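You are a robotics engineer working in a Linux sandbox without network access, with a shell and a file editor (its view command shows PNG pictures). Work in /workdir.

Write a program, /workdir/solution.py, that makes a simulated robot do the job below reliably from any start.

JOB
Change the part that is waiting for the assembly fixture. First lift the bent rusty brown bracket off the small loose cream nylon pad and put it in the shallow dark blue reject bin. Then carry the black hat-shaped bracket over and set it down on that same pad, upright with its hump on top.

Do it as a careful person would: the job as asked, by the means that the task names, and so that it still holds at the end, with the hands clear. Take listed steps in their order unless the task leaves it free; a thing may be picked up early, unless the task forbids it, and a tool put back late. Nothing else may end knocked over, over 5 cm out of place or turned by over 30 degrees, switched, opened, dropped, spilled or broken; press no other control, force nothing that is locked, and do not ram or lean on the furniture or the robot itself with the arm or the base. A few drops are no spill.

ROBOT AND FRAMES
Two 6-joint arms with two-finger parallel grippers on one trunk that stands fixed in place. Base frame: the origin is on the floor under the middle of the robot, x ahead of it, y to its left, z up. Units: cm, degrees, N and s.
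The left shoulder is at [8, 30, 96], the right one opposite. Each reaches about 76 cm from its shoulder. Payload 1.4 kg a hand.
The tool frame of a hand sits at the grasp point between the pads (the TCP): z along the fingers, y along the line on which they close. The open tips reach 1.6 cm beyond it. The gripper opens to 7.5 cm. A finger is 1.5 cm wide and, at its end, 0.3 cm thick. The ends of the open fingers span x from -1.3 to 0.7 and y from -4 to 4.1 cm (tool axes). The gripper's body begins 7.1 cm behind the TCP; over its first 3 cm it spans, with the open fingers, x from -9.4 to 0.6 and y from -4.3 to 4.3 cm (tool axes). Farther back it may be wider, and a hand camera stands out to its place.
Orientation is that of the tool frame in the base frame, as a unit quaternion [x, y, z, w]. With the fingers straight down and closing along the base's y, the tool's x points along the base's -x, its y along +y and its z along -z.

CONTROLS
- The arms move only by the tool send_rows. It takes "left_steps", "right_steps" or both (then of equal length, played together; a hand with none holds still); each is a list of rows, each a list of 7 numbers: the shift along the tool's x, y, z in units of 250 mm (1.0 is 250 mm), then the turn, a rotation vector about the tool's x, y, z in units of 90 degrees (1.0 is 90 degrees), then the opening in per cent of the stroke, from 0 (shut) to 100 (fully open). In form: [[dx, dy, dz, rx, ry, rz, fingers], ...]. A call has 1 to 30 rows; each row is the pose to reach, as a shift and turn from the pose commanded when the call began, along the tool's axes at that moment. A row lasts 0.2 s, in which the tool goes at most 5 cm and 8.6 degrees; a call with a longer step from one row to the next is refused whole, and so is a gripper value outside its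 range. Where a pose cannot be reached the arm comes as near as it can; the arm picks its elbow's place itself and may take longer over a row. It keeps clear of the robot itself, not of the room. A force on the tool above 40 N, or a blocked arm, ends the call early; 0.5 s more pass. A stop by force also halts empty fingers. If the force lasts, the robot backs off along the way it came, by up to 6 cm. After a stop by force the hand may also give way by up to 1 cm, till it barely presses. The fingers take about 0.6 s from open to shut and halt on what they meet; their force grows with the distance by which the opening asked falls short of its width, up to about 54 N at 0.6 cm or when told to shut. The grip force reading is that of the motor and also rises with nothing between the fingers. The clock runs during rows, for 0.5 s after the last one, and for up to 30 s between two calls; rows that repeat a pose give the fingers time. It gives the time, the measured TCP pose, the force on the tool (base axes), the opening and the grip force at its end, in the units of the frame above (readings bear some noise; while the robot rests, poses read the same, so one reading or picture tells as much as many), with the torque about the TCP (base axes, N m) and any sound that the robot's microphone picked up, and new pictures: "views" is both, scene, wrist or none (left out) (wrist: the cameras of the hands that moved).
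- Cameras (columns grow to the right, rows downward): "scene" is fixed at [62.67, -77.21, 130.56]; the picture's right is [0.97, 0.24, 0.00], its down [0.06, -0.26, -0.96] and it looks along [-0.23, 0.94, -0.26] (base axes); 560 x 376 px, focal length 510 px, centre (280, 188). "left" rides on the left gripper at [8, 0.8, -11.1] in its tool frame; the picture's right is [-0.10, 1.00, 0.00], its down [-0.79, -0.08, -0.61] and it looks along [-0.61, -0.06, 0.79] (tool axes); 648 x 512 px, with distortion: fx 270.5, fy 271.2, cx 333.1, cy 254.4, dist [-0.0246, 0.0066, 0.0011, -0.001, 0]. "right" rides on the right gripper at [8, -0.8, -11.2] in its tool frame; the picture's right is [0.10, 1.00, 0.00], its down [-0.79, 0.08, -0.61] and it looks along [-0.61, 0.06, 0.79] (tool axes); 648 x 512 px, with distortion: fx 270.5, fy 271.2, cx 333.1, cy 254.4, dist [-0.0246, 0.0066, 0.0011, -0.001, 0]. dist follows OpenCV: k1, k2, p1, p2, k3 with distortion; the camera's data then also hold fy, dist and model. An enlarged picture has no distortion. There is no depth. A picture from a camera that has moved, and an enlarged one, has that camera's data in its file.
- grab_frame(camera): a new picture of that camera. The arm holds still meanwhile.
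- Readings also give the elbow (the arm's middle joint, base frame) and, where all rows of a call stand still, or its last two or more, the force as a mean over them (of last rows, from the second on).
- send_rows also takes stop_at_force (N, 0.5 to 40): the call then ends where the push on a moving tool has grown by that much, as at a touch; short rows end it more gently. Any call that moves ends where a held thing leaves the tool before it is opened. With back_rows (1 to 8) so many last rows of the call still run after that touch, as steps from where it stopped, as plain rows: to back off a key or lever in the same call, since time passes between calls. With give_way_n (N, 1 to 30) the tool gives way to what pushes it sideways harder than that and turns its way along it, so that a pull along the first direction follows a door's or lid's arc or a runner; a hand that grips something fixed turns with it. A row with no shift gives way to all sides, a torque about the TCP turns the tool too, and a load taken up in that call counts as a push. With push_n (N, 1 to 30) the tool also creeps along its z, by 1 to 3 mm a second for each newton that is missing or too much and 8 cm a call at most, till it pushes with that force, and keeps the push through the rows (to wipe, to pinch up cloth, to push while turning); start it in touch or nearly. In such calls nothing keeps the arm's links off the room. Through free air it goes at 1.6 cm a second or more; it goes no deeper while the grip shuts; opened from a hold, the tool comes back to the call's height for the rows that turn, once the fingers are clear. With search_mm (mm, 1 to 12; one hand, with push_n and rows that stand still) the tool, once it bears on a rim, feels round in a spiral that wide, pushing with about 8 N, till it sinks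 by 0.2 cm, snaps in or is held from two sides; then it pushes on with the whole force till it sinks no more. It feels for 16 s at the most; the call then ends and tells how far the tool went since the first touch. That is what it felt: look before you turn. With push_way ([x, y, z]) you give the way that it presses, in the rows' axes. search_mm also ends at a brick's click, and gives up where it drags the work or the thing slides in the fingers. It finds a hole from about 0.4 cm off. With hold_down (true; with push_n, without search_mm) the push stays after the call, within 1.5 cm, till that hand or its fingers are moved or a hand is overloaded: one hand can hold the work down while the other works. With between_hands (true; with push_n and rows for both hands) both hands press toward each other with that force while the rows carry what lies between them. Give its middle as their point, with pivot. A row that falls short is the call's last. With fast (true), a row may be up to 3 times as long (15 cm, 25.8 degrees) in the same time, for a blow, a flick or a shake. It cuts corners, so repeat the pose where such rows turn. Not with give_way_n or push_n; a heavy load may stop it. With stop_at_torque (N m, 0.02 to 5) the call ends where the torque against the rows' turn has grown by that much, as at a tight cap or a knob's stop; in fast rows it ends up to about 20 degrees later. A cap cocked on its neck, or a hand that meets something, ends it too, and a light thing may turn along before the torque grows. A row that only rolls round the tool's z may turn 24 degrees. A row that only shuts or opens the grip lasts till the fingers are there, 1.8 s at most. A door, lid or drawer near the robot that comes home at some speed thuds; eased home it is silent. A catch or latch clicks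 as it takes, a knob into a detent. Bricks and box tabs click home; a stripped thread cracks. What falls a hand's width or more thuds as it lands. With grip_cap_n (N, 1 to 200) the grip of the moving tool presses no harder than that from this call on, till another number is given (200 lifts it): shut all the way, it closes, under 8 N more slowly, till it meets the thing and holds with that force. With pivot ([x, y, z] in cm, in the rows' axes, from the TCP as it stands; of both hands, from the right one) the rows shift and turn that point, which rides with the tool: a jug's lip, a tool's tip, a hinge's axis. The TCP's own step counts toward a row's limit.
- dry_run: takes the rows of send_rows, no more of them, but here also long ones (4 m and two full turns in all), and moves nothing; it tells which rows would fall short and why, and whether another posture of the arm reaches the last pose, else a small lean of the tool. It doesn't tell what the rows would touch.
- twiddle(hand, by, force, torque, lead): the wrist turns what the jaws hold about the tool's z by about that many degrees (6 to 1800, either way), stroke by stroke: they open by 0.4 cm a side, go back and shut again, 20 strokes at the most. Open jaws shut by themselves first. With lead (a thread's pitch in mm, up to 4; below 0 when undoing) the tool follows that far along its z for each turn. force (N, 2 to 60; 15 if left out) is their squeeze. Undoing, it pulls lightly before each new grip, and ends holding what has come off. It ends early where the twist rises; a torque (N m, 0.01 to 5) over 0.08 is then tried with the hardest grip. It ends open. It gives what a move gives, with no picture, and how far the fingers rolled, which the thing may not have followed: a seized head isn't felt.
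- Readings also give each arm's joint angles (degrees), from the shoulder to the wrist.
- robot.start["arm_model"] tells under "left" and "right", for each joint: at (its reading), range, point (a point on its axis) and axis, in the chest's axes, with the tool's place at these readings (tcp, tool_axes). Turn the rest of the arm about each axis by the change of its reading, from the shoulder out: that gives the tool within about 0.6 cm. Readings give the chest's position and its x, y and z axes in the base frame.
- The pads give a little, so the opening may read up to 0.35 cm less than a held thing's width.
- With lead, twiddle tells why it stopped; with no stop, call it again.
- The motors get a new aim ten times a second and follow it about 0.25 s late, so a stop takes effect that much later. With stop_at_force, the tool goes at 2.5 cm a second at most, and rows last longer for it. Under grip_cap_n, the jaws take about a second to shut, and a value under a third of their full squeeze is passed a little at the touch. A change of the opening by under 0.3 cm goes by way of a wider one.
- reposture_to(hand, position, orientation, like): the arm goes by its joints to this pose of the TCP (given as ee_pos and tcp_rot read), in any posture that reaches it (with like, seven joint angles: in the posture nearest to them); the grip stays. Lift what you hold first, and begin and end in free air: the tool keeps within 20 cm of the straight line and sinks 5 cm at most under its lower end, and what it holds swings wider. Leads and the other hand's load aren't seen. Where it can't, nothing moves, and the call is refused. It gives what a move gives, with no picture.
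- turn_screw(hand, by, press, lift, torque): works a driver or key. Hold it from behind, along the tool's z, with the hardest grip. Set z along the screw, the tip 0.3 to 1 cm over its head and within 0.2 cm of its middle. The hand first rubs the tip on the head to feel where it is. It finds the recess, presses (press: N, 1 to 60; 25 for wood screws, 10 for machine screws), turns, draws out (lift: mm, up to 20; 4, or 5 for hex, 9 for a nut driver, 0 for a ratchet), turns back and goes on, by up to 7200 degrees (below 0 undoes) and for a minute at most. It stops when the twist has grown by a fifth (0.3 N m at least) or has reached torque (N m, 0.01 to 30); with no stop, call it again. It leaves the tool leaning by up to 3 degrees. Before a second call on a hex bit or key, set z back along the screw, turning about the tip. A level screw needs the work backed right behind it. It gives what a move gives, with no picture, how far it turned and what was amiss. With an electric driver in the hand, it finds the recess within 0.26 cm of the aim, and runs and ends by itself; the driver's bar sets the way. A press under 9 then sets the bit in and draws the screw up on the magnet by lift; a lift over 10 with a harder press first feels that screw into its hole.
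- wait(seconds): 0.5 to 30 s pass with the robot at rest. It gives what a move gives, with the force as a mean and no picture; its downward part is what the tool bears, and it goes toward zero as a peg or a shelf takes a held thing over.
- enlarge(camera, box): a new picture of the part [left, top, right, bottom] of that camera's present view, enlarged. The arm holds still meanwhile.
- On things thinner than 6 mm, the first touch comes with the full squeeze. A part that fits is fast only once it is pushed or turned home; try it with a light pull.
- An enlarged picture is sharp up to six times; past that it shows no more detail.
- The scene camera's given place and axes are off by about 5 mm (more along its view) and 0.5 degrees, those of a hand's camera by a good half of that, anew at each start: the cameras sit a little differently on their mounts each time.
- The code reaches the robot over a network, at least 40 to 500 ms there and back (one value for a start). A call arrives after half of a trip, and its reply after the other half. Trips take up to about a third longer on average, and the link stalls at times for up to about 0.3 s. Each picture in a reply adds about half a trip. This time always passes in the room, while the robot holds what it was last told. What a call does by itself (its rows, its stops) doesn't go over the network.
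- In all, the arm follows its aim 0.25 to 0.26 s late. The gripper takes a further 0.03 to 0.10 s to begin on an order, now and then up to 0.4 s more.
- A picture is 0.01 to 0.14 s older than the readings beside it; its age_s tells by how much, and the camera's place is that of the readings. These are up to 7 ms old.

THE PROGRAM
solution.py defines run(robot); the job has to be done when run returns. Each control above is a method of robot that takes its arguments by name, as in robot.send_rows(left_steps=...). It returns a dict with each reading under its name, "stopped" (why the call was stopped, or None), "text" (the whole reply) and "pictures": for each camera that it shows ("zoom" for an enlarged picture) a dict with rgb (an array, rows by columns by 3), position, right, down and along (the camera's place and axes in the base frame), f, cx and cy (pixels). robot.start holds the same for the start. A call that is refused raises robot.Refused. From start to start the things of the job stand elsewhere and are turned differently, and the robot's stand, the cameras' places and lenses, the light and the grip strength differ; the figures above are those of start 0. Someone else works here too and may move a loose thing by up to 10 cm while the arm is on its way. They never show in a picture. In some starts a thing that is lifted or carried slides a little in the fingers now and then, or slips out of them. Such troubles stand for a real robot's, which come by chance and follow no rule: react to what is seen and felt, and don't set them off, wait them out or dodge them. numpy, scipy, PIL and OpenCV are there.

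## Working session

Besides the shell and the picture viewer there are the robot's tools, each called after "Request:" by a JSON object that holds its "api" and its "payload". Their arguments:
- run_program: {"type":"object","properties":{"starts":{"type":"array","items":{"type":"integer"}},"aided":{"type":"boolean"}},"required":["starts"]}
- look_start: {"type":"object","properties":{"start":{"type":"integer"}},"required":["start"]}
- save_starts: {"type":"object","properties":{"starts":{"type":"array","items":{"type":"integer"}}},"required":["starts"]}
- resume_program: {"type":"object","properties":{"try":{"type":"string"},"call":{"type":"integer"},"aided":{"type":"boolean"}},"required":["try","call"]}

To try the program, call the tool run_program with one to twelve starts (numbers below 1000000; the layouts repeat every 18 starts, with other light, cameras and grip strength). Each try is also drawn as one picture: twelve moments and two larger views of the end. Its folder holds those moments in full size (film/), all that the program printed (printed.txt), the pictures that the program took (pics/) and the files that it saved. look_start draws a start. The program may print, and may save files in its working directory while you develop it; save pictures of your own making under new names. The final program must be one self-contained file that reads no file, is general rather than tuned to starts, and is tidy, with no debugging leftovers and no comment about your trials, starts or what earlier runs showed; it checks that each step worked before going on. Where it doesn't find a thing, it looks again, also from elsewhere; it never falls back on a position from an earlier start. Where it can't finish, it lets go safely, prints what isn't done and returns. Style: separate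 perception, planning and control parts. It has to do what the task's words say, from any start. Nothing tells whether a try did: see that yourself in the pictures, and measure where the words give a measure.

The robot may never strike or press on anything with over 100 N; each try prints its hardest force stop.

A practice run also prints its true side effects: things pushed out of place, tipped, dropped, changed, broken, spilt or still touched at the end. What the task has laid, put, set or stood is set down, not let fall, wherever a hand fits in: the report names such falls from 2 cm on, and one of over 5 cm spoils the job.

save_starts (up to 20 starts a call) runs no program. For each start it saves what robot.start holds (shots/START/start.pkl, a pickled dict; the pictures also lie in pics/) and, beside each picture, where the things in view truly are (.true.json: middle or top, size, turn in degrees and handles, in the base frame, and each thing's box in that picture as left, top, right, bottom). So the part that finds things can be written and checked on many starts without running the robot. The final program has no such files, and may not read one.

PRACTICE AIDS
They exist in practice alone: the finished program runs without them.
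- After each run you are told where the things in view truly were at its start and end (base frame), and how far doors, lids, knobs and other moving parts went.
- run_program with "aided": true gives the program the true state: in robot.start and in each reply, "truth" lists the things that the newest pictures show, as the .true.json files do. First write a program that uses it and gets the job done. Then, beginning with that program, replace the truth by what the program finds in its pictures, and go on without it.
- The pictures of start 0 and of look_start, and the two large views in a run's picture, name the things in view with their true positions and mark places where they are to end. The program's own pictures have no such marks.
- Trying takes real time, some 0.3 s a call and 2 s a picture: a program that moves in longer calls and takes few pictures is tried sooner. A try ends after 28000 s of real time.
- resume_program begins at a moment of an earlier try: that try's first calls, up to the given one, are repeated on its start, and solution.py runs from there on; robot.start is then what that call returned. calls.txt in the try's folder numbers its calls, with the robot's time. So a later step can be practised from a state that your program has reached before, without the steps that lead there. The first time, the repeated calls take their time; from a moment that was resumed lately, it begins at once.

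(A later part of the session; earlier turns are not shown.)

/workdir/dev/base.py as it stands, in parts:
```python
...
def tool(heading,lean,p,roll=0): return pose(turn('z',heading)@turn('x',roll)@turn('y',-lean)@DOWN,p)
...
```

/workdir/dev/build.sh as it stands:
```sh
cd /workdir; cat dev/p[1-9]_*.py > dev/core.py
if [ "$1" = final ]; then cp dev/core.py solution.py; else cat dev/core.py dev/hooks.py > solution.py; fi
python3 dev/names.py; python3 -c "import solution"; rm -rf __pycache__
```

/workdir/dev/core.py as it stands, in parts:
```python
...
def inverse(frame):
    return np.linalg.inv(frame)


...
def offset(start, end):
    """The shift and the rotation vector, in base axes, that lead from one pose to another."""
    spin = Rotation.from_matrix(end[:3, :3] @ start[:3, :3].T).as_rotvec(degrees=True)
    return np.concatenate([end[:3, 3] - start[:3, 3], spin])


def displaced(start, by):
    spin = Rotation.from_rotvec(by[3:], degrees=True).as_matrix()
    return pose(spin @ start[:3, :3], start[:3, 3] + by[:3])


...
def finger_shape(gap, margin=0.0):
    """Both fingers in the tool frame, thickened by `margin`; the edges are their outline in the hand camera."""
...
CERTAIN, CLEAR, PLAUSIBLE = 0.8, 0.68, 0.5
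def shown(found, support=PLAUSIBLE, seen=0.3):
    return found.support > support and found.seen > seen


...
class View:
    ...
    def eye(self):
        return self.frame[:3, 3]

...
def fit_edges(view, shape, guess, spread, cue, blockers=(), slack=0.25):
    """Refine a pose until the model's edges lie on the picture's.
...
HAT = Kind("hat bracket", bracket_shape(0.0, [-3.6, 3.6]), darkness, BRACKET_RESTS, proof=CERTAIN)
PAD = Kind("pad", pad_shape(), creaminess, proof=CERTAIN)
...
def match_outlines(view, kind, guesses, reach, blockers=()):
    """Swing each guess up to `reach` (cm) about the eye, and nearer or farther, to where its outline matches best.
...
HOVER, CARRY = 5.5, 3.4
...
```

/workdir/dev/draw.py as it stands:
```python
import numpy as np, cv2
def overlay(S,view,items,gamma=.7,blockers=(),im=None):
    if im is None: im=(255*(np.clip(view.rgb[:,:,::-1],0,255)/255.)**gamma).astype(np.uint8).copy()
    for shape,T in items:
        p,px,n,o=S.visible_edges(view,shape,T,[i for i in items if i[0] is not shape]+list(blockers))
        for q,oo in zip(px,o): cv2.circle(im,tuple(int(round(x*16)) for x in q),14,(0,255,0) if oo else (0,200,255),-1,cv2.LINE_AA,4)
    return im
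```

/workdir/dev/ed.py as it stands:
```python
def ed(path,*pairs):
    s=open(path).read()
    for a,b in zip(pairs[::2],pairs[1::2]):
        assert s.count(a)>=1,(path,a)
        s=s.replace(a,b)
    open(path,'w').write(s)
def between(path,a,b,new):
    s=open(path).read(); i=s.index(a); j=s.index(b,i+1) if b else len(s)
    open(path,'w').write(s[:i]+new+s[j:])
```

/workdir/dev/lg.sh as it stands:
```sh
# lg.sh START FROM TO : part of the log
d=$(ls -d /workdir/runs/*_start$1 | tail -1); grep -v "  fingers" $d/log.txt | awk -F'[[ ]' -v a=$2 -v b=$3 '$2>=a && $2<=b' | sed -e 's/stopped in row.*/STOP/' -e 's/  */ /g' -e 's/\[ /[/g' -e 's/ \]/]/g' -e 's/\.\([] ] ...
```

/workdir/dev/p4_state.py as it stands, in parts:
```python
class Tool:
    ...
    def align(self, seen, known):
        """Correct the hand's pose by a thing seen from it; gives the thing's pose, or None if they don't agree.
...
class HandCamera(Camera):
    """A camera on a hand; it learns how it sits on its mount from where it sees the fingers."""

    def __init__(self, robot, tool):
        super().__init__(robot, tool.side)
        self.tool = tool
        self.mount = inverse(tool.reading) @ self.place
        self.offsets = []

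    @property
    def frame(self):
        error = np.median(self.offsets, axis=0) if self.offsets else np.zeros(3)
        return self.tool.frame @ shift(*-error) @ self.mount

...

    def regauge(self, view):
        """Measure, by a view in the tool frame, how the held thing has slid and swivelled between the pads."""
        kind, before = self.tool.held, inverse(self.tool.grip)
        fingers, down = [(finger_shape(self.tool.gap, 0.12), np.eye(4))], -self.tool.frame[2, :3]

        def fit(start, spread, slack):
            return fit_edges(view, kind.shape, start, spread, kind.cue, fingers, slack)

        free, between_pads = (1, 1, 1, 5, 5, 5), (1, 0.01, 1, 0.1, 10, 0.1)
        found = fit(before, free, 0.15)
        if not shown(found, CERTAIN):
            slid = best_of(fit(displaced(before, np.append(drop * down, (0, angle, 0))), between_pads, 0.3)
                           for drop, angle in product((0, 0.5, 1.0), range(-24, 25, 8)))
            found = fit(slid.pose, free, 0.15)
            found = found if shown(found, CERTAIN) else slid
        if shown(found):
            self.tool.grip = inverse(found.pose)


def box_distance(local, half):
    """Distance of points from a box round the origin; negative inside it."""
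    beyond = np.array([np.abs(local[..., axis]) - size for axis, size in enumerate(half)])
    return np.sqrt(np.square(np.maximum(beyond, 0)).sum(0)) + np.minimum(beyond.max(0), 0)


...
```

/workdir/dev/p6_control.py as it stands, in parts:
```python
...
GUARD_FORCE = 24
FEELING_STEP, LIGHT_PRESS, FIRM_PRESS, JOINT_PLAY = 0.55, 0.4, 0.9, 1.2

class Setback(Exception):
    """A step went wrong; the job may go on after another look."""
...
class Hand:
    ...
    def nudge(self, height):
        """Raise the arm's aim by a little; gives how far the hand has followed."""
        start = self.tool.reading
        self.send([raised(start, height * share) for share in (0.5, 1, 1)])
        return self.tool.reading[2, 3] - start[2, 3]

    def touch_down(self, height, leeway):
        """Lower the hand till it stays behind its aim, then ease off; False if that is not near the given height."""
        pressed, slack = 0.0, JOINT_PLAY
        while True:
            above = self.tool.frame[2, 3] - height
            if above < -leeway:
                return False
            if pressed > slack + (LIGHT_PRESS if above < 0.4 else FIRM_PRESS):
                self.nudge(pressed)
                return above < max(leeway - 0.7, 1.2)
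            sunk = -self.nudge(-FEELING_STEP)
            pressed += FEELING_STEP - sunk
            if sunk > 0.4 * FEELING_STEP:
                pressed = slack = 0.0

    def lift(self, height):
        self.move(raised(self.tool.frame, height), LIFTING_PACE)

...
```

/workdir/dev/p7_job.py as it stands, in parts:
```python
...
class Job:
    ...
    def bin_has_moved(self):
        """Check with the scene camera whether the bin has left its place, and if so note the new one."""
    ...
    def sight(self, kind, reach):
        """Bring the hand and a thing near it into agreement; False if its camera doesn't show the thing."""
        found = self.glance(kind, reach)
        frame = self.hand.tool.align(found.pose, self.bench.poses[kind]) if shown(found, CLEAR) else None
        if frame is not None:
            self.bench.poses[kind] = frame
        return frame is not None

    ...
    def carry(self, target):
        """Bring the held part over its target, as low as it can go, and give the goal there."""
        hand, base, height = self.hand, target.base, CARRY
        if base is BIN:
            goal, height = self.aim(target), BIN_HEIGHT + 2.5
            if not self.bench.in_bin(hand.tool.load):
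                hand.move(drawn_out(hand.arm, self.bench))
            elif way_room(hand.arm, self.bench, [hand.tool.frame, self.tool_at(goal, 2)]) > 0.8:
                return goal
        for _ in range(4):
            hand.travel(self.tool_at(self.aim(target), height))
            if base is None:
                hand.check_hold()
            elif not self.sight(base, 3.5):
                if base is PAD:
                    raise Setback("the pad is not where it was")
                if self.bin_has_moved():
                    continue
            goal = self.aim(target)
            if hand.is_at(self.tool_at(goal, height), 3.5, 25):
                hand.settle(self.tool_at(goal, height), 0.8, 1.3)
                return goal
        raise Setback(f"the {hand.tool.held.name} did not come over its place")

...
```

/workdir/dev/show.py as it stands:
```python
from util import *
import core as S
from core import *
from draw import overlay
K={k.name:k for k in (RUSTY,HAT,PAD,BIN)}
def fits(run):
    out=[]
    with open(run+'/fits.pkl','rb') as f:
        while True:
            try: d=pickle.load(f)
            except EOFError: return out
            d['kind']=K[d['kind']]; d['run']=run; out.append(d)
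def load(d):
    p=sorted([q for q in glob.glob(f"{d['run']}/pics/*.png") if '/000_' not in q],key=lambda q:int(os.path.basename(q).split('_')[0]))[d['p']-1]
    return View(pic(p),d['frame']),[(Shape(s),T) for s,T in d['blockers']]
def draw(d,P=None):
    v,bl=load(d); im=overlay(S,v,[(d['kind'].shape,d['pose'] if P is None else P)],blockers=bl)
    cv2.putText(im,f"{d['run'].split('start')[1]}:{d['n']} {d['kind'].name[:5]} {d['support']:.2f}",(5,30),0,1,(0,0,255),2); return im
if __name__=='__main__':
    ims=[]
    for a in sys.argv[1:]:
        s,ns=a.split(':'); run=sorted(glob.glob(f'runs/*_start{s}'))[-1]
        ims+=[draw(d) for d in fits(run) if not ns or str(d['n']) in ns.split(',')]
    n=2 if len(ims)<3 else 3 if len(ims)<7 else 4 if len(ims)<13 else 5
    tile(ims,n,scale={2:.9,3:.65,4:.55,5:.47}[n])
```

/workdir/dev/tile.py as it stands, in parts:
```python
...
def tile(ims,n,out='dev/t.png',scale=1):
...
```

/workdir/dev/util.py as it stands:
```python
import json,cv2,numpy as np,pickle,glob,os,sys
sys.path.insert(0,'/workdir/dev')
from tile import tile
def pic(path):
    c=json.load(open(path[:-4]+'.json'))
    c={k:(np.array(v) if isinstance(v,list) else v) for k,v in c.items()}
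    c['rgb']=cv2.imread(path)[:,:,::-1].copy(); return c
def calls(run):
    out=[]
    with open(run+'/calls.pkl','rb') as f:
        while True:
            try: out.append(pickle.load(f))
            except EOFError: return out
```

```bash
cd /workdir; cat > dev/t14.py <<'EOF'
from show import *
np.set_printoptions(suppress=True,linewidth=200)
def A(view,kind,before,fingers,down):
    def fit(start, spread, slack):
        return fit_edges(view, kind.shape, start, spread, kind.cue, fingers, slack)
    def finest(s): return max(s,key=lambda f:f.detail+0.3*f.support)
    free, between_pads = (1, 1, 1, 5, 5, 5), (1, 0.01, 1, 0.1, 10, 0.1)
    found = finest([fit(before, free, 0.05),fit(before, free, 0.15)])
    if found.detail<0.75:
        slid = finest(fit(displaced(before, np.array((x,0,z,0, angle, 0))), between_pads, 0.25)
                       for (x,z), angle in product(((0,0),(.5,0),(.25,.5),(.9,.4),(.6,1),(1.1,1.3)), (0,-10,10,-20,20)))
        found = finest([found,slid,fit(slid.pose, free, 0.1)])
    return found
def B(view,kind,before,fingers,down):
    def fit(start, slack):
        return fit_edges(view, kind.shape, start, (1, 1, 1, 5, 5, 5), kind.cue, fingers, slack)
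    def finest(s): return max(s,key=lambda f:f.detail+0.3*f.support)
    found = finest([fit(before, 0.05),fit(before, 0.15)])
    if found.detail<0.75:
        sw=[displaced(before, np.array((0,0,0,0, angle, 0))) for angle in (0,-8,8,-16,16,-24,24)]
        st=[displaced(before,offset(before,s)*(1,0,1,0,1,0)) for _,s in match_outlines(view,kind,sw,1.4,fingers)]
        slid=finest([found]+[fit(s,.2) for s in st])
        found = finest([slid,fit(slid.pose,0.1)])
    return found
tt=[0,0];n=0
for run in sorted(glob.glob('runs/01[6-9]_*')):
    for d in fits(run):
        if d['name']!='hold' or d['support']<0.05: continue
        o=offset(d['guess'],d['pose'])
        if np.linalg.norm(o[:3])<.25 and np.linalg.norm(o[3:])<4 and d['support']>.75: continue
        v,bl=load(d); k=d['kind']; s=''; n+=1; big=np.linalg.norm(o[:3])>.25 or np.linalg.norm(o[3:])>4
        for i,fn in enumerate((A,B)):
            t=time.time(); f=fn(v,k,d['guess'],bl,None); tt[i]=max(tt[i],time.time()-t); oo=offset(d['guess'],f.pose)
            s+=f' | {f.support:.2f}/{f.detail:.2f} {oo[0]:.1f},{oo[2]:.1f},{oo[4]:.0f}'; big|=np.linalg.norm(oo[:3])>.25 or np.linalg.norm(oo[3:])>4
        if big and k is HAT: print(run[6:].replace('_start',':'),d['n'],f"{d['support']:.2f} {o[0]:.1f},{o[2]:.1f},{o[4]:.0f}",s)
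print(n,tt)
EOF
python3 dev/t14.py
```

```text
Traceback (most recent call last):
  File "/workdir/dev/t14.py", line 33, in <module>
    t=time.time(); f=fn(v,k,d['guess'],bl,None); tt[i]=max(tt[i],time.time()-t); oo=offset(d['guess'],f.pose)
      ^^^^
NameError: name 'time' is not defined. Did you mean: 'tile'? Or did you forget to import 'time'?
```

```bash
cd /workdir; sed -i '1a import time' dev/t14.py; python3 dev/t14.py
```

```text
16:198 83 0.62 0.2,0.2,0  | 0.63/0.73 0.2,0.2,0 | 0.63/0.73 0.2,0.2,0
16:201 85 0.51 0.0,-0.0,0  | 0.52/0.62 0.0,-0.0,0 | 0.59/0.61 0.2,0.1,6
16:201 90 0.58 0.1,0.2,6  | 0.62/0.65 0.2,0.2,6 | 0.69/0.70 0.4,0.3,14
16:203 83 0.82 0.6,0.4,11  | 0.74/0.75 0.0,0.0,0 | 0.74/0.75 -0.0,0.0,0
16:204 83 0.77 -0.2,-0.2,-4  | 0.75/0.74 -0.0,-0.0,-0 | 0.75/0.74 -0.0,-0.0,-0
16:206 264 0.79 0.2,0.4,-0  | 0.79/0.81 0.2,0.4,-0 | 0.79/0.81 0.2,0.4,-0
16:206 313 0.89 0.4,0.3,8  | 0.73/0.77 -0.0,0.0,0 | 0.73/0.77 -0.0,0.0,0
16:213 63 0.46 0.0,0.0,0  | 0.52/0.60 0.2,-0.3,0 | 0.52/0.60 0.2,-0.3,0
16:215 145 0.95 0.2,0.2,4  | 0.95/0.89 0.2,0.2,4 | 0.95/0.89 0.2,0.2,4
17:199 107 0.74 0.4,0.1,-1  | 0.74/0.81 0.4,0.1,-1 | 0.74/0.62 0.1,-0.2,-9
17:199 181 0.80 0.1,0.4,-4  | 0.80/0.75 0.1,0.4,-4 | 0.80/0.75 0.1,0.4,-4
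17:199 294 0.86 -0.3,0.3,4  | 0.85/0.83 -0.3,0.3,4 | 0.85/0.83 -0.3,0.3,4
17:199 413 0.94 -0.1,0.3,1  | 0.94/0.89 -0.1,0.3,1 | 0.94/0.89 -0.1,0.3,1
17:4 64 0.88 0.5,0.1,-1  | 0.88/0.85 0.5,0.1,-1 | 0.88/0.85 0.5,0.1,-1
18:199 71 0.07 0.0,0.0,0  | 0.57/0.47 1.1,0.7,-21 | 0.73/0.58 1.1,0.7,-21
18:199 90 0.81 0.9,0.8,-9  | 0.97/0.92 1.1,1.3,-1 | 0.97/0.92 1.1,1.3,-1
18:199 94 0.99 0.2,0.5,8  | 0.99/0.95 0.2,0.5,8 | 0.99/0.95 0.2,0.5,8
18:203 60 0.83 0.6,0.5,11  | 0.71/0.76 0.0,0.0,0 | 0.71/0.76 0.0,0.0,0
18:206 95 0.68 0.5,0.0,-7  | 0.77/0.63 0.5,-0.0,-7 | 0.75/0.77 0.6,0.1,-4
18:219 84 0.59 0.1,0.2,5  | 0.60/0.64 0.1,0.2,5 | 0.60/0.64 0.1,0.2,5
18:221 58 0.87 0.6,0.4,10  | 0.72/0.77 0.0,-0.0,0 | 0.72/0.77 0.0,-0.0,0
18:224 70 0.85 0.4,0.4,8  | 0.74/0.74 -0.0,0.0,0 | 0.74/0.74 -0.0,0.0,0
18:224 76 0.95 -0.4,-0.5,-8  | 0.95/0.76 -0.4,-0.5,-8 | 0.95/0.76 -0.4,-0.5,-8
18:224 82 0.86 0.5,0.3,8  | 0.72/0.74 0.0,-0.0,0 | 0.72/0.74 0.0,-0.0,0
18:225 100 0.73 0.1,-0.2,1  | 0.77/0.79 0.1,-0.2,1 | 0.77/0.79 0.1,-0.2,1
18:225 104 0.86 0.6,0.0,1  | 0.86/0.84 0.6,0.0,1 | 0.84/0.63 1.2,0.3,10
18:229 90 0.87 0.4,0.3,8  | 0.77/0.80 -0.0,0.0,-0 | 0.77/0.80 -0.0,0.0,-0
43 [1.420074462890625, 0.44740724563598633]
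```

```bash
cd /workdir; cat > /tmp/v.py <<'EOF'
import sys; sys.path.insert(0,'dev')
from show import *
ims=[]
for r,n in (('016_start201',85),('016_start201',90),('018_start219',84),('016_start213',63),('018_start199',71),('018_start206',99)):
    ims+=[draw(d) for d in fits('runs/'+r) if d['n']==n and d['name']=='hold']
tile(ims,3,scale=.8)
EOF
python3 /tmp/v.py
```

```text
(no output)
```

View /workdir/dev/t.png

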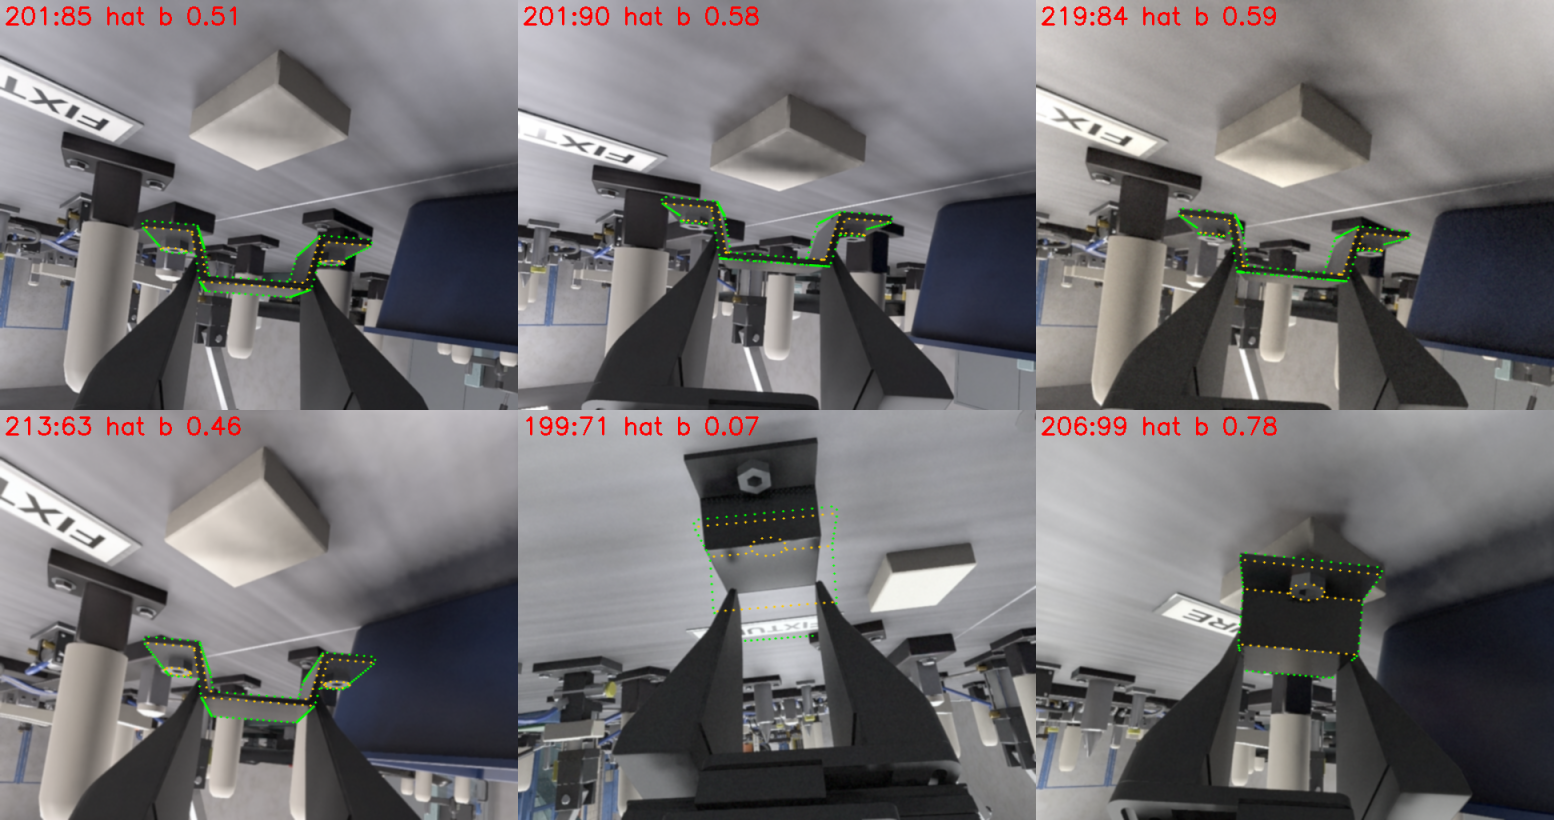

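```bash
cd /workdir; python3 - <<'EOF'
import sys; sys.path.insert(0,'dev')
from ed import *
between('dev/t14.py','def B(','tt=','''def B(view,kind,before,fingers,down):
    def fit(start, sway, slack):
        return fit_edges(view, kind.shape, start, (1, 1, 1, sway, sway, sway), kind.cue, fingers, slack)
    found = fit(before, 5, 0.05)
    for angle,(x,z) in product((0,-9,9,-18,18),((0,0),(.25,.5),(.5,0),(.9,.4),(.6,1),(1.1,1.3))):
        if found.detail>0.72: break
        trial=fit(displaced(before, np.array((x,0,z,0, angle, 0))), 0.1, 0.25)
        if trial.detail>found.detail+0.08: found=fit(trial.pose,5,0.05)
    return found
''')
ed('dev/t14.py','if big and k is HAT','if big')
EOF
python3 dev/t14.py
```

```text
16:198 48 0.80 0.2,0.4,-1  | 0.80/0.73 0.2,0.4,-1 | 0.80/0.73 0.2,0.4,-1
16:198 83 0.62 0.2,0.2,0  | 0.63/0.73 0.2,0.2,0 | 0.63/0.72 0.2,0.2,0
16:201 90 0.58 0.1,0.2,6  | 0.62/0.65 0.2,0.2,6 | 0.52/0.62 0.0,-0.0,-0
16:203 83 0.82 0.6,0.4,11  | 0.74/0.75 0.0,0.0,0 | 0.71/0.73 -0.0,0.0,0
16:204 57 0.95 0.3,0.3,0  | 0.95/0.85 0.3,0.3,0 | 0.95/0.85 0.3,0.3,0
16:204 83 0.77 -0.2,-0.2,-4  | 0.75/0.74 -0.0,-0.0,-0 | 0.75/0.74 -0.0,-0.0,-0
16:206 264 0.79 0.2,0.4,-0  | 0.79/0.81 0.2,0.4,-0 | 0.79/0.81 0.2,0.4,-0
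16:206 313 0.89 0.4,0.3,8  | 0.73/0.77 -0.0,0.0,0 | 0.73/0.77 -0.0,0.0,0
16:213 63 0.46 0.0,0.0,0  | 0.52/0.60 0.2,-0.3,0 | 0.51/0.58 0.2,-0.3,0
16:215 145 0.95 0.2,0.2,4  | 0.95/0.89 0.2,0.2,4 | 0.73/0.61 -0.0,0.0,0
17:199 29 0.94 0.3,0.6,0  | 0.96/0.85 0.3,0.6,0 | 0.96/0.85 0.3,0.6,0
17:199 107 0.74 0.4,0.1,-1  | 0.74/0.81 0.4,0.1,-1 | 0.74/0.81 0.4,0.2,-1
17:199 181 0.80 0.1,0.4,-4  | 0.80/0.75 0.1,0.4,-4 | 0.80/0.75 0.1,0.4,-4
17:199 261 0.95 0.3,0.6,-0  | 0.95/0.85 0.3,0.6,-0 | 0.95/0.84 0.3,0.6,-0
17:199 294 0.86 -0.3,0.3,4  | 0.85/0.83 -0.3,0.3,4 | 0.85/0.83 -0.3,0.3,4
17:199 413 0.94 -0.1,0.3,1  | 0.94/0.89 -0.1,0.3,1 | 0.94/0.88 -0.1,0.3,1
17:4 64 0.88 0.5,0.1,-1  | 0.88/0.85 0.5,0.1,-1 | 0.88/0.85 0.5,0.1,-1
17:4 98 0.95 0.4,0.4,0  | 0.95/0.88 0.4,0.4,0 | 0.95/0.88 0.4,0.4,0
18:199 71 0.07 0.0,0.0,0  | 0.57/0.47 1.1,0.7,-21 | 0.99/0.95 1.5,2.0,-1
18:199 90 0.81 0.9,0.8,-9  | 0.97/0.92 1.1,1.3,-1 | 0.97/0.92 1.1,1.3,-1
18:199 94 0.99 0.2,0.5,8  | 0.99/0.95 0.2,0.5,8 | 0.99/0.95 0.2,0.5,8
18:203 60 0.83 0.6,0.5,11  | 0.71/0.76 0.0,0.0,0 | 0.71/0.76 0.0,0.0,0
18:206 36 0.97 0.3,0.2,1  | 0.97/0.94 0.3,0.2,0 | 0.97/0.94 0.3,0.2,0
18:206 95 0.68 0.5,0.0,-7  | 0.77/0.63 0.5,-0.0,-7 | 0.75/0.77 0.6,0.1,-4
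18:219 84 0.59 0.1,0.2,5  | 0.60/0.64 0.1,0.2,5 | 0.50/0.60 0.1,-0.1,-1
18:221 58 0.87 0.6,0.4,10  | 0.72/0.77 0.0,-0.0,0 | 0.72/0.77 0.0,-0.0,0
18:224 70 0.85 0.4,0.4,8  | 0.74/0.74 -0.0,0.0,0 | 0.74/0.74 -0.0,0.0,0
18:224 76 0.95 -0.4,-0.5,-8  | 0.95/0.76 -0.4,-0.5,-8 | 0.95/0.76 -0.4,-0.5,-8
18:224 82 0.86 0.5,0.3,8  | 0.72/0.74 0.0,-0.0,0 | 0.72/0.74 0.0,-0.0,0
18:225 100 0.73 0.1,-0.2,1  | 0.77/0.79 0.1,-0.2,1 | 0.77/0.79 0.1,-0.2,1
18:225 104 0.86 0.6,0.0,1  | 0.86/0.84 0.6,0.0,1 | 0.86/0.84 0.6,0.0,1
18:229 90 0.87 0.4,0.3,8  | 0.77/0.80 -0.0,0.0,-0 | 0.76/0.79 -0.0,0.0,-0
43 [1.3826091289520264, 1.5351202487945557]
```

```bash
cd /workdir; python3 - <<'EOF'
import sys; sys.path.insert(0,'dev')
from ed import *
between('dev/p4_state.py','    def regauge','def box_distance','''    def regauge(self, view):
        """Measure, by a view in the tool frame, how the held thing sits; a slide has to fit clearly better than none."""
        kind, before = self.tool.held, inverse(self.tool.grip)
        fingers = [(finger_shape(self.tool.gap, 0.12), np.eye(4))]

        def fit(start, sway, slack):
            return fit_edges(view, kind.shape, start, (1, 1, 1, sway, sway, sway), kind.cue, fingers, slack)

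        found = fit(before, 5, 0.05)
        for swivel, (x, z) in product(self.SWIVELS, self.SLIDES):
            if found.detail > 0.72:
                break
            slid = fit(displaced(before, np.array((x, 0, z, 0, swivel, 0))), 0.1, 0.25)
            if slid.detail > found.detail + 0.08:
                found = fit(slid.pose, 5, 0.05)
        if min(found.detail, found.seen) > PLAUSIBLE:
            self.tool.grip = inverse(found.pose)


''')
ed('dev/p4_state.py','''from where it sees the fingers."""
''','''from where it sees the fingers."""

    SLIDES = ((0, 0), (0.25, 0.5), (0.5, 0), (0.9, 0.4), (0.6, 1.0), (1.1, 1.3))
    SWIVELS = (0, -9, 9, -18, 18)
''')
ed('dev/p6_control.py','FEELING_STEP, LIGHT_PRESS, FIRM_PRESS, JOINT_PLAY = 0.55, 0.4, 0.9, 1.2','FEELING_STEP, LIGHT_PRESS, FIRM_PRESS, JOINT_PLAY = 0.55, 0.4, 1.5, 1.2')
between('dev/p6_control.py','    def touch_down','    def lift','''    def touch_down(self, height, leeway):
        """Lower the hand till it stays behind its aim, then ease off; False if that is not near the given height.

        The higher up it stalls, the more firmly it presses, since the joints may merely stick.
        """
        above, pressed, play = self.tool.frame[2, 3] - height, 0.0, JOINT_PLAY
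        while above > -leeway and pressed < play + np.clip(above + 0.2, LIGHT_PRESS, FIRM_PRESS):
            sunk = -self.nudge(-FEELING_STEP)
            above, pressed = above - sunk, pressed + FEELING_STEP - sunk
            if sunk > 0.4 * FEELING_STEP:
                pressed = play = 0.0
        risen = self.nudge(pressed)
        if risen > 0.4:
            self.nudge(-risen)
        return -leeway < above < max(leeway - 0.7, 1.2)

''')
ed('dev/p7_job.py','''self.bench.poses[kind]) if shown(found, CLEAR) else None
''','''self.bench.poses[kind]) if clear else None
''','''        frame = self.hand.tool.align(''','''        clear = shown(found, CERTAIN if kind is PAD else CLEAR)
        frame = self.hand.tool.align(''','''                if base is PAD:
                    raise Setback("the pad is not where it was")
                if self.bin_has_moved():
                    continue
''','''                if base is PAD and height > HOVER:
                    raise Setback("the pad is not where it was")
                if base is PAD or self.bin_has_moved():
                    height = max(height, HOVER + 0.5)
                    continue
''')
EOF
sh dev/build.sh; sh dev/lg.sh 199 66 125 | grep -v -E "SLIDE \[0 0 0\]"
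```

```text
long 660 121 """Measure, by a view in the tool frame, how the h
[66 116s] mv l 9 [49.6 5.1 91.9] h-1 r2 l36 err [-0.1 -0.2 0.5] 1 gap 6.4 F [4 -4 1] 
[67 117s] mv l 3 [49.6 5 92] h-2 r2 l36 err [0.1 0 0.1] 0 gap 6.4 F [8 -5 2] 
[68 117s] track hat [50.2 5.1 91] y-1 t0 s0.97 v1.00 d[0 0 -0.1] [0 -0 0]
[68 117s] align l same drift [-1.5 0.5 -0.1] twist [-0 -1 4]
[69 119s] mv l 5 [49.7 5.1 92.1] h-2 r1 l36 err [-0.1 -0 -0] 0 gap 4.34 F [2 -2 0] 
[70 121s] mv l 7 [49.6 5 95.5] h-2 r1 l36 err [-0.2 0.2 -0.9] 1 gap 3.45 F [-1 1 -3] 
[71 121s] GOAL pad [57.9 12.2 93.5] h-25 r0 l36 [58.4 11.9 92.5] y-25 t0 c1.6 sp3.3 rm2.7
[72 123s] SETBACK the hat has left the fingers
[72 123s] mv l 3 [49.5 5.2 96.9] h-2 r2 l35 err [0.1 -0.2 -1.5] 1 gap 0.0 F [1 -2 1] STOP
[73 127s] mv l 15 [49.6 5 104] h-2 r1 l36 err [0.1 0 -0.3] 0 gap 0.0 F [3 -2 2] 
[74 127s] track reject bin [49.4 42.1 93.7] y162 t1 s0.73 v1.00 d[-0.8 1.4 -1.3] [-1 0 3]
[75 129s] mv l 3 [49.7 5 103.7] h-2 r1 l36 err [0 0 0.1] 0 gap 6.38 F [-0 0 -0] 
[76 130s] mv l 2 [49.7 5 105] h-2 r1 l37 err [0.1 0.1 0.1] 0 gap 6.38 F [9 -8 6] 
[77 132s] mv l 5 [46.7 7 105] h-0 r-8 l26 err [-0 -0.2 -0.4] 1 gap 6.38 F [1 -1 -1] 
[79 132s] identify hat [49.8 4.8 91.4] y-2 t1 s0.89 v1.00 
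[79 132s] GRASP hat left [49.2 4.8 91.9] h-2 r0 l36 op6.4 c0.0 sp7.4 rm3.8
[80 138s] mv l 5 [49.2 4.8 104.6] h-2 r-0 l36 err [-0.2 0.3 0.8] 1 gap 6.38 F [-10 8 -7] 
[81 140s] mv l 6 [49.2 4.8 97.4] h-2 r-0 l36 err [0.1 -0.1 -0.9] 1 gap 6.38 F [9 -7 3] 
[82 140s] track hat [49.8 4.8 91.2] y-3 t1 s0.98 v1.00 d[-0 -0 0.1] [-0 0 -0]
[82 140s] align l same drift [-1.6 0.5 -0.2] twist [-1 -1 4]
[82 140s] GRASP hat left [49.2 4.8 91.9] h-2 r0 l36 op6.4 c0.0 sp7.3 rm3.8
[83 143s] mv l 6 [49.2 4.8 94.8] h-2 r1 l36 err [-0.1 -0 0.1] 0 gap 6.38 F [4 -3 0] 
[84 143s] track hat [49.8 4.8 91.1] y-2 t0 s0.99 v1.00 d[-0 0 -0] [0 -0 0]
[84 143s] align l same drift [-1.5 0.5 -0.1] twist [-0 -1 4]
[85 146s] mv l 9 [49.2 4.8 91.9] h-2 r0 l36 err [0 -0.1 0.5] 1 gap 6.38 F [4 -3 1] 
[86 147s] mv l 3 [49.2 4.8 92] h-3 r0 l36 err [-0 0.1 -0.1] 0 gap 6.38 F [3 -2 1] 
[87 147s] track hat [49.8 4.8 91] y-2 t0 s0.98 v1.00 d[0 0 -0.1] [0 -0 0]
[87 147s] align l same drift [-1.5 0.5 -0.1] twist [-0 -0 4]
[88 150s] mv l 5 [49.2 4.8 92] h-3 r0 l36 err [0 0.1 -0] 0 gap 4.34 F [0 -0 1] 
[89 152s] mv l 7 [49.2 4.9 95.4] h-3 r0 l36 err [-0.2 0 -0.7] 1 gap 4.3 F [-2 2 -2] 
[90 152s] SLIDE [0.85 -0.04 0.84] [2 -9 -1] s0.81 gap 4.3 tip [0.08 0.03 0.39]
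[90 152s] SETBACK the hat cannot be set down as it is held
[91 157s] mv l 16 [49.1 5 104] h-3 r1 l35 err [-0.1 0 0.8] 1 gap 4.3 F [-10 6 -7] 
[92 157s] track reject bin [49.3 42.3 93.6] y162 t1 s0.76 v1.00 d[-0.8 1.5 -1.4] [-1 0 3]
[93 159s] mv l 7 [50.9 14.5 105] h-19 r0 l30 err [-0.1 -0.2 -0.5] 1 gap 4.3 F [5 -3 3] 
[94 159s] SLIDE [0.24 0.01 0.47] [-1 8 -0] s0.99 gap 4.3 tip [-0.05 0.01 0.91]
[95 159s] identify pad [64.2 0.3 90.2] y88 t1 s0.60 v0.72 
[96 159s] identify pad [70 -32.6 91.7] y-178 t2 s0.44 v1.00 
[97 159s] hold [0.09 -0.04 -0.16] [0 1 1] s0.97 gap 4.3 tip [0.1 0.05 0.84]
[97 159s] identify pad [70.6 14.4 91.4] y86 t4 s0.30 v0.59 
[99 159s] identify pad [58.5 12.3 89.6] y-180 t0 s0.95 v1.00 
[100 159s] hold [-0.09 0.04 0.15] [-0 -1 -1] s0.99 gap 4.3 tip [-0.05 0.01 0.91]
[101 159s] identify pad [62.3 2.2 91.9] y90 t2 s0.61 v0.65 
[102 159s] identify pad [72.1 -34.8 91] y179 t1 s0.44 v1.00 
[103 159s] hold [0.09 -0.04 -0.16] [0 1 1] s0.98 gap 4.3 tip [0.1 0.05 0.84]
[103 159s] identify pad [71 15.1 90.9] y-1 t4 s0.31 v0.72 
[104 168s] mv l 7 [53.6 5.8 105] h-27 r0 l41 err [-0.4 0.5 0.5] 1 gap 4.3 F [-10 7 -7] 
[105 168s] hold [-0.08 0.06 0.14] [-1 -1 -1] s0.88 gap 4.3 tip [-0.04 0 0.9]
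[106 168s] identify pad [57 13.1 90.9] y-2 t0 s0.94 v0.58 
[107 168s] identify pad [65.4 6.1 89.4] y87 t2 s0.64 v0.79 
[108 168s] identify pad [71.3 -33.6 91.3] y176 t4 s0.45 v1.00 
[108 168s] GOAL pad [56.5 13 95.1] h17 r0 l35 [57 13.1 92.5] y18 t0 c2.1 sp2.0 rm3.1
[108 168s] GOAL pad [56.5 13 95.1] h17 r0 l35 [57 13.1 92.5] y18 t0 c2.1 sp2.0 rm3.1
[109 175s] mv l 13 [56.5 13 105.5] h17 r-6 l44 err [0.1 -0.6 -0.7] 1 gap 4.3 F [-8 3 -6] 
[110 177s] mv l 5 [56.5 13 98.5] h17 r-1 l36 err [0.2 -0.1 0.6] 1 gap 4.3 F [2 -2 1] 
[111 177s] hold [0.02 -0.02 -0.02] [0 0 0] s0.88 gap 4.3 tip [-0.02 0.02 0.9]
[111 177s] track pad [56.9 13.7 90.8] y-2 t3 s0.89 v0.57 d[-0 0.6 0.1] [-0 -3 0]
[111 177s] align l same drift [-1.1 -0.2 -0.2] twist [-1 2 5]
[111 177s] GOAL pad [56.5 12.9 95.1] h22 r0 l35 [57 13.1 92.5] y22 t0 c0.5 sp3.2 rm2.8
[112 179s] mv l 4 [56.5 12.9 99] h22 r0 l35 err [-0.1 0.1 -1.1] 2 gap 4.3 F [8 -4 2] 
[113 179s] hold [0 0.01 0.02] [-0 0 -0] s0.87 gap 4.3 tip [-0.03 0.01 0.92]
[113 179s] track pad [57 13 90.5] y-2 t2 s0.90 v0.43 d[0 -0.1 -0.2] [1 2 0]
[114 180s] mv l 3 [56.5 13.1 97.3] h22 r2 l34 err [-0.1 -0 0] 0 gap 4.3 F [9 -5 2] 
[115 182s] mv l 3 [56.4 13.1 96.8] h22 r2 l34 err [0 0 0] 0 gap 4.3 F [6 -3 0] 
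[116 183s] mv l 3 [56.4 13.1 96.3] h22 r2 l34 err [0 0 -0.1] 0 gap 4.3 F [8 -4 2] 
[117 184s] mv l 3 [56.4 13.1 95.6] h22 r2 l34 err [0.1 -0.1 0.1] 0 gap 4.3 F [8 -4 1] 
[118 186s] mv l 3 [56.5 13 95.2] h22 r2 l34 err [-0 0 -0.1] 0 gap 4.3 F [6 -3 1] 
[119 187s] mv l 3 [56.5 13 94.6] h22 r2 l34 err [0.1 -0 0.4] 0 gap 4.3 F [7 -3 1] 
[120 188s] mv l 3 [56.6 13 95.5] h22 r1 l34 err [-0.1 0 -0.4] 0 gap 4.3 F [-2 2 -3] 
[120 188s] TOUCH True above 0.02 leeway 0.9 load [56.9 13.2 92.5] y22 t2
[121 190s] mv l 3 [56.5 13 95.1] h22 r1 l34 err [0.1 0 0.1] 0 gap 5.8 F [0 1 -2] 
[122 192s] mv l 10 [56.6 13.1 100.7] h22 r-0 l37 err [0.1 0.1 0.4] 1 gap 5.8 F [-3 2 -3] 
[123 192s] track hat [56.7 13.3 92.4] y21 t4 s0.85 v0.92 d[-0.2 0.1 -0.1] [-0 4 -1]
[124 195s] mv l 4 [56.7 13.2 105] h22 r-4 l41 err [0 -0.1 0.1] 1 gap 5.8 F [10 -4 5] 
[125 200s] mv l 22 [24.5 30 105] h0 r-0 l12 err [0.3 0.1 0.3] 1 gap 5.8 F [2 -2 2] 
[125 200s] END
```

```bash
cd /workdir; sh dev/lg.sh 206 34 76 | grep -v -E "SLIDE \[0 0 0\]" | cut -c1-105; cat dev/losses.py
```

```text
[34 68s] mv l 8 [49 -0.6 105.6] h-0 r9 l48 err [-0.5 0.1 1] 1 gap 6.38 F [-4 6 -6] 
[35 74s] mv l 26 [49.2 19.2 105.6] h-93 r12 l40 err [-0.1 -0.2 -0] 1 gap 6.35 F [-5 -1 -2] 
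[36 74s] SLIDE [0.34 -0.09 0.18] [4 1 -4] s0.97 gap 6.35 tip [0.48 0.08 -0.88]
[36 74s] track reject bin [48.8 22.7 94.8] y179 t5 s0.69 v0.42 d[-0.4 -0.2 -0.2] [-3 3 -1]
[36 74s] align l same drift [-1.1 -1 0.7] twist [-4 3 2]
[36 74s] GOAL reject bin [49.2 19 94.1] h-92 r6 l40 [50.1 18.4 93.2] y-176 t22 c1.9 sp2.8 rm3.4
[37 77s] mv l 6 [49.2 19 105.6] h-91 r18 l43 err [0 -0.1 -0.2] 1 gap 6.35 F [-0 -1 -2] 
[38 80s] mv l 13 [49.2 19 101.1] h-92 r10 l41 err [0.1 0 0.5] 2 gap 6.35 F [-7 0 -4] 
[39 80s] track reject bin [49.2 22.9 95.5] y180 t0 s0.77 v1.01 d[0.1 -0 0.5] [0 0 0]
[40 85s] mv l 16 [49.2 19 96.1] h-92 r6 l40 err [0.1 0.2 0.3] 0 gap 6.35 F [-0 2 1] 
[41 85s] hold [0 -0.02 0.02] [-0 0 0] s0.92 gap 6.35 tip [0.47 0.07 -0.85]
[42 88s] mv l 3 [49.4 19.2 95.9] h-91 r6 l40 err [-0.1 0.1 -0.1] 0 gap 6.35 F [-0 0 1] 
[43 90s] SETBACK the rusty has left the fingers
[43 90s] mv l 3 [49.3 19.2 95.3] h-91 r6 l40 err [1.9 -0.6 2.3] 7 gap 2.17 F [-4 -0 2] 
[44 93s] mv l 12 [51.3 18.6 104] h-92 r16 l43 err [-1.1 0.4 -3.7] 9 gap 2.13 F [2 1 -2] 
[45 96s] mv l 8 [51.3 18.6 104] h-92 r17 l44 err [-0.1 -0.1 -0.2] 1 gap 2.13 F [2 -0 -1] 
[46 96s] track reject bin [49.2 22.9 95.5] y180 t0 s0.79 v1.00 d[0.1 -0 0.5] [0 0 -0]
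[47 98s] mv l 3 [51.1 18.5 103.8] h-92 r16 l43 err [0.1 -0.1 0.5] 1 gap 6.42 F [1 -0 -0] 
[48 102s] mv l 17 [48.4 18.9 105] h-44 r4 l19 err [-0.1 0.1 1] 2 gap 6.42 F [-6 1 -4] 
[50 102s] identify rusty [48 19.2 91.4] y177 t3 s0.84 v0.95 
[50 102s] GRASP rusty left [48 19.2 92.8] h87 r0 l4 op6.2 c0.7 sp2.0 rm3.2
[51 117s] mv l 30 [48 19.2 106.3] h76 r-10 l6 err [0.2 -0.3 -0.7] 1 gap 6.42 F [7 -1 4] 
[52 119s] mv l 7 [48 19.2 106.3] h87 r-18 l5 err [-0 -0 0.1] 0 gap 6.42 F [2 -1 0] 
[53 119s] track reject bin [49.8 22.9 93.9] y180 t12 s0.97 v0.35 d[0.6 0 -1.1] [3 -11 0]
[53 119s] align l same drift [0.7 -0.3 2.1] twist [-7 0 2]
[54 126s] mv l 27 [48 19.2 98.3] h87 r-0 l4 err [-0.2 0.1 0.8] 1 gap 6.42 F [1 0 1] 
[55 128s] mv l 3 [47.9 19.3 98.5] h88 r-1 l4 err [0 0.1 0.1] 0 gap 6.42 F [-1 1 0] 
[56 128s] track rusty [48.5 19.6 92.7] y176 t10 s0.91 v0.94 d[0.5 0.4 1.2] [-0 10 -1]
[56 128s] align l same drift [-0.8 -0.8 0.6] twist [3 -0 1]
[56 128s] GRASP rusty left [48 19.3 92.8] h87 r0 l-0 op6.2 c0.8 sp2.3 rm3.2
[57 132s] mv l 6 [48 19.3 97.2] h88 r-3 l-1 err [-0 -0.2 -0.5] 1 gap 6.42 F [-12 1 -4] 
[58 134s] mv l 4 [48 19.3 95.7] h88 r-3 l0 err [0 -0.1 0.4] 0 gap 6.23 F [-2 -1 0] 
[59 134s] track rusty [47.9 19.2 91.8] y178 t0 s0.93 v0.95 d[-0.1 -0 0.3] [0 0 0]
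[59 134s] align l same drift [-0.8 -0.8 0.3] twist [3 -0 1]
[60 138s] mv l 9 [48 19.3 92.8] h87 r-0 l-0 err [0.1 0 0.1] 0 gap 6.23 F [-7 1 -1] 
[61 138s] track rusty [47.9 19.2 91.5] y177 t1 s0.91 v0.82 d[-0 -0 0.1] [-1 -0 -0]
[61 138s] align l same drift [-0.8 -0.7 0.3] twist [3 -1 0]
[62 141s] mv l 5 [48.1 19.3 92.8] h88 r-0 l0 err [-0.1 0 -0] 0 gap 4.94 F [-1 -0 0] 
[63 143s] mv l 7 [48 19.4 96.2] h88 r-2 l0 err [-0.1 0 -1.5] 2 gap 4.9 F [8 -2 0] 
[64 143s] hold [-0.01 0.01 -0.02] [-0 0 -0] s0.86 gap 4.9 tip [-0.01 0.44 -0.31]
[64 143s] GOAL reject bin [48.1 21.5 92.8] h89 r-0 l1 [48.1 21.4 91.5] y180 t0 c0.2 sp2.4 rm3.3
[65 146s] mv l 7 [48.1 21.5 94.7] h88 r-0 l0 err [-0 0 0.1] 0 gap 4.9 F [-0 -2 -2] 
[66 146s] hold [0 0 0] [0 -0 -0] s0.85 gap 4.9 tip [-0.01 0.44 -0.31]
[67 148s] mv l 3 [48.1 21.5 94.2] h88 r-0 l0 err [0.1 0.1 0.2] 0 gap 4.9 F [6 -0 1] 
[68 150s] mv l 3 [48.2 21.6 93.9] h88 r-0 l0 err [-0.1 0.1 -0.1] 0 gap 4.9 F [6 -1 0] 
[69 151s] mv l 3 [48.1 21.6 93.3] h88 r-0 l0 err [0 0 0] 0 gap 4.9 F [5 -2 0] 
[70 153s] mv l 3 [48.2 21.6 92.8] h88 r-0 l0 err [0.1 -0.1 0.1] 0 gap 4.9 F [5 -1 -1] 
[71 154s] mv l 3 [48.2 21.6 92.3] h88 r-1 l1 err [0 0 0.5] 0 gap 4.9 F [8 -1 4] 
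[72 156s] mv l 3 [48.2 21.6 93.3] h88 r-1 l0 err [0 0 -0.5] 0 gap 4.9 F [2 0 0] 
[72 156s] TOUCH True above 0.07 leeway 2.5 load [48.3 21.5 91.5] y178 t1
[73 158s] mv l 3 [48.3 21.6 92.8] h88 r-1 l0 err [0 -0 0] 0 gap 6.42 F [0 0 -1] 
[74 163s] mv l 20 [48.3 21.6 104.9] h88 r-15 l-2 err [-0 -0.1 -0.3] 1 gap 6.42 F [0 0 -1] 
[75 163s] track rusty [48.3 21.5 91.1] y178 t1 s0.96 v1.02 d[-0 0.1 -0.3] [1 0 1]
[76 165s] mv l 2 [48.3 21.5 106] h88 r-17 l-2 err [-0 -0 -0.3] 0 gap 6.42 F [-0 -0 -2] 
import glob,re,sys,numpy as np
for d in sorted(glob.glob('runs/*/log.txt')):
    if int(d.split('/')[1][:3])<int(sys.argv[1]): continue
    L=open(d).read().split('\n'); cap=200; last=None; was=None
    for i,l in enumerate(L):
        if 'CAP' in l: cap=l.split()[-1]
        m=re.search(r'track (rusty|hat) bracket \[(.*?)\] y(\S+) t(\d+)',l)
        if m: was=m
        m=re.search(r' mv . (\d+) \[(.*?)\].*err \[(.*?)\].*gap ([\d.]+)',l)
        if m:
            p=np.array(m[2].split(),float)+np.array(m[3].split(),float); g=float(m[4])
            if g<3.9 and last and last[1]>3.9:
                f=None
                for k in L[i:]:
                    q=re.search(r'identify (rusty|hat) bracket \[(.*?)\] y(\S+) t(\d+) s([\d.]+)',k)
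                    if q and float(q[5])>.62: f=q; break
                print(d.split('/')[1][2:].replace('start',''),l.split()[0],'cap',cap,'gap',last[1],'z',last[0][2].round(),p[2].round(),'from z',was[2].split()[2],'->',f and (f[1],(np.array(f[2].split(),float)-p*(1,1,0)).round().astype(int).tolist(),(int(f[3])-int(was[3])+90)%180-90,int(f[4])))
            last=(p,g)
```

```bash
cd /workdir; python3 dev/show.py 206:39,41,46,50; sed -n 43,47p runs/018_start206/calls.txt | cut -c1-400
```

```text
43 89.7 s send_rows
44 93.0 s send_rows
45 95.6 s send_rows
46 96.0 s enlarge
47 98.1 s send_rows
```

View /workdir/dev/t.png

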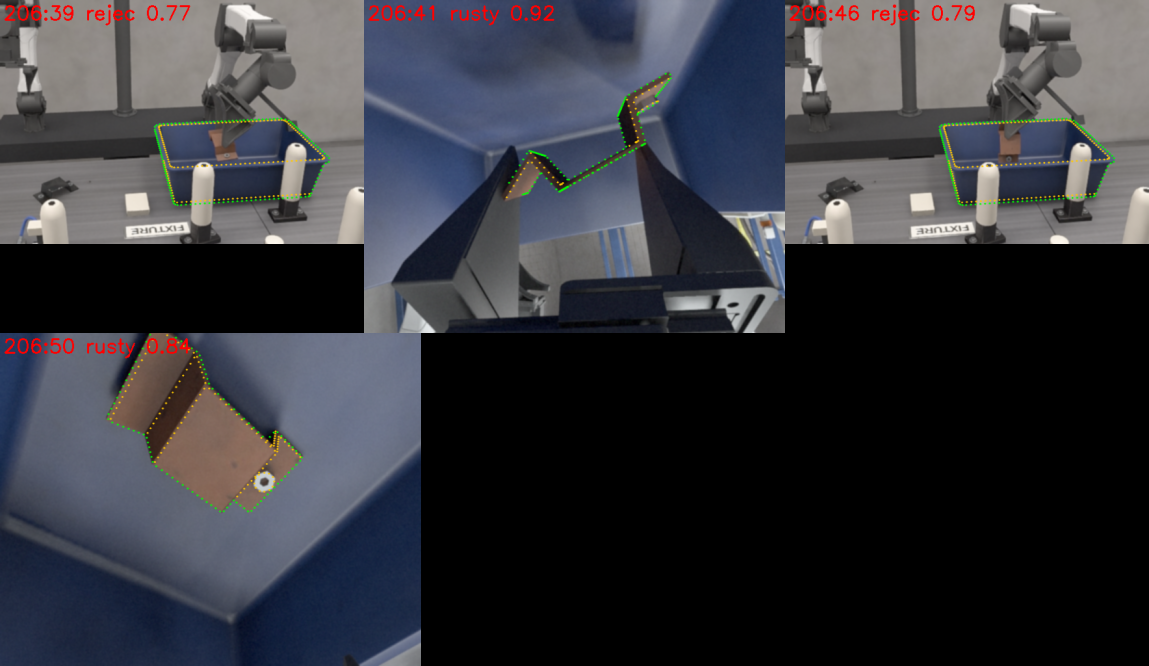

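```bash
cd /workdir; for f in runs/*/log.txt; do grep -A3 "has left the fingers" $f | grep -o -E "left the|gap [0-9.]+" | tr '\n' ' ' | sed -e 's/left the/\n/g' -e 's/gap //g' | grep . | tr '\n' ';' | sed "s|^|$(echo $f | cut -d/ -f2): |" ; echo; done | grep .
```

```text
010_start4:  2.24 ; 6.4 ;
013_start0:  2.28 ; 6.36 ;
013_start4:  2.4 ; 6.4 ; 0.78 ; 0.0 ; 2.08 ; 0.0 ;
015_start11:  0.0 ; ;
015_start4:  0.0 ; 0.0 ; 0.0 ; 0.0 ; 0.0 ; 0.0 ;
016_start198:  0.0 ; 0.0 ;
016_start199:  0.0 ; 6.4 ; 0.0 ; 6.4 ;
016_start206:  0.0 ; 0.0 ; 0.0 ; 6.42 ; 0.0 ; 0.0 ; 0.0 ; 6.42 ; 0.0 ; 6.35 ; 0.0 ; 0.0 ; 0.0 ; 0.0 ; 0.0 ; 0.0 ;
016_start215:  0.0 ; 0.0 ; 0.0 ; 0.0 ;
017_start199:  0.0 ; 0.0 ; 2.43 ; 0.0 ; 2.05 ; 0.0 ; 3.28 ; 0.0 ; 2.57 ; 0.0 ;
017_start206:  0.0 ; 0.0 ; 2.05 ; 0.0 ;
017_start215:  0.0 ; 0.0 ; 2.91 ; 0.0 ;
017_start4:  0.0 ; 0.0 ; 0.0 ; 0.0 ; 2.59 ; 0.0 ; 2.78 ; 1.86 ; ; ;
018_start199:  0.0 ; 0.0 ;
018_start206:  2.17 2.13 2.13 ;
```

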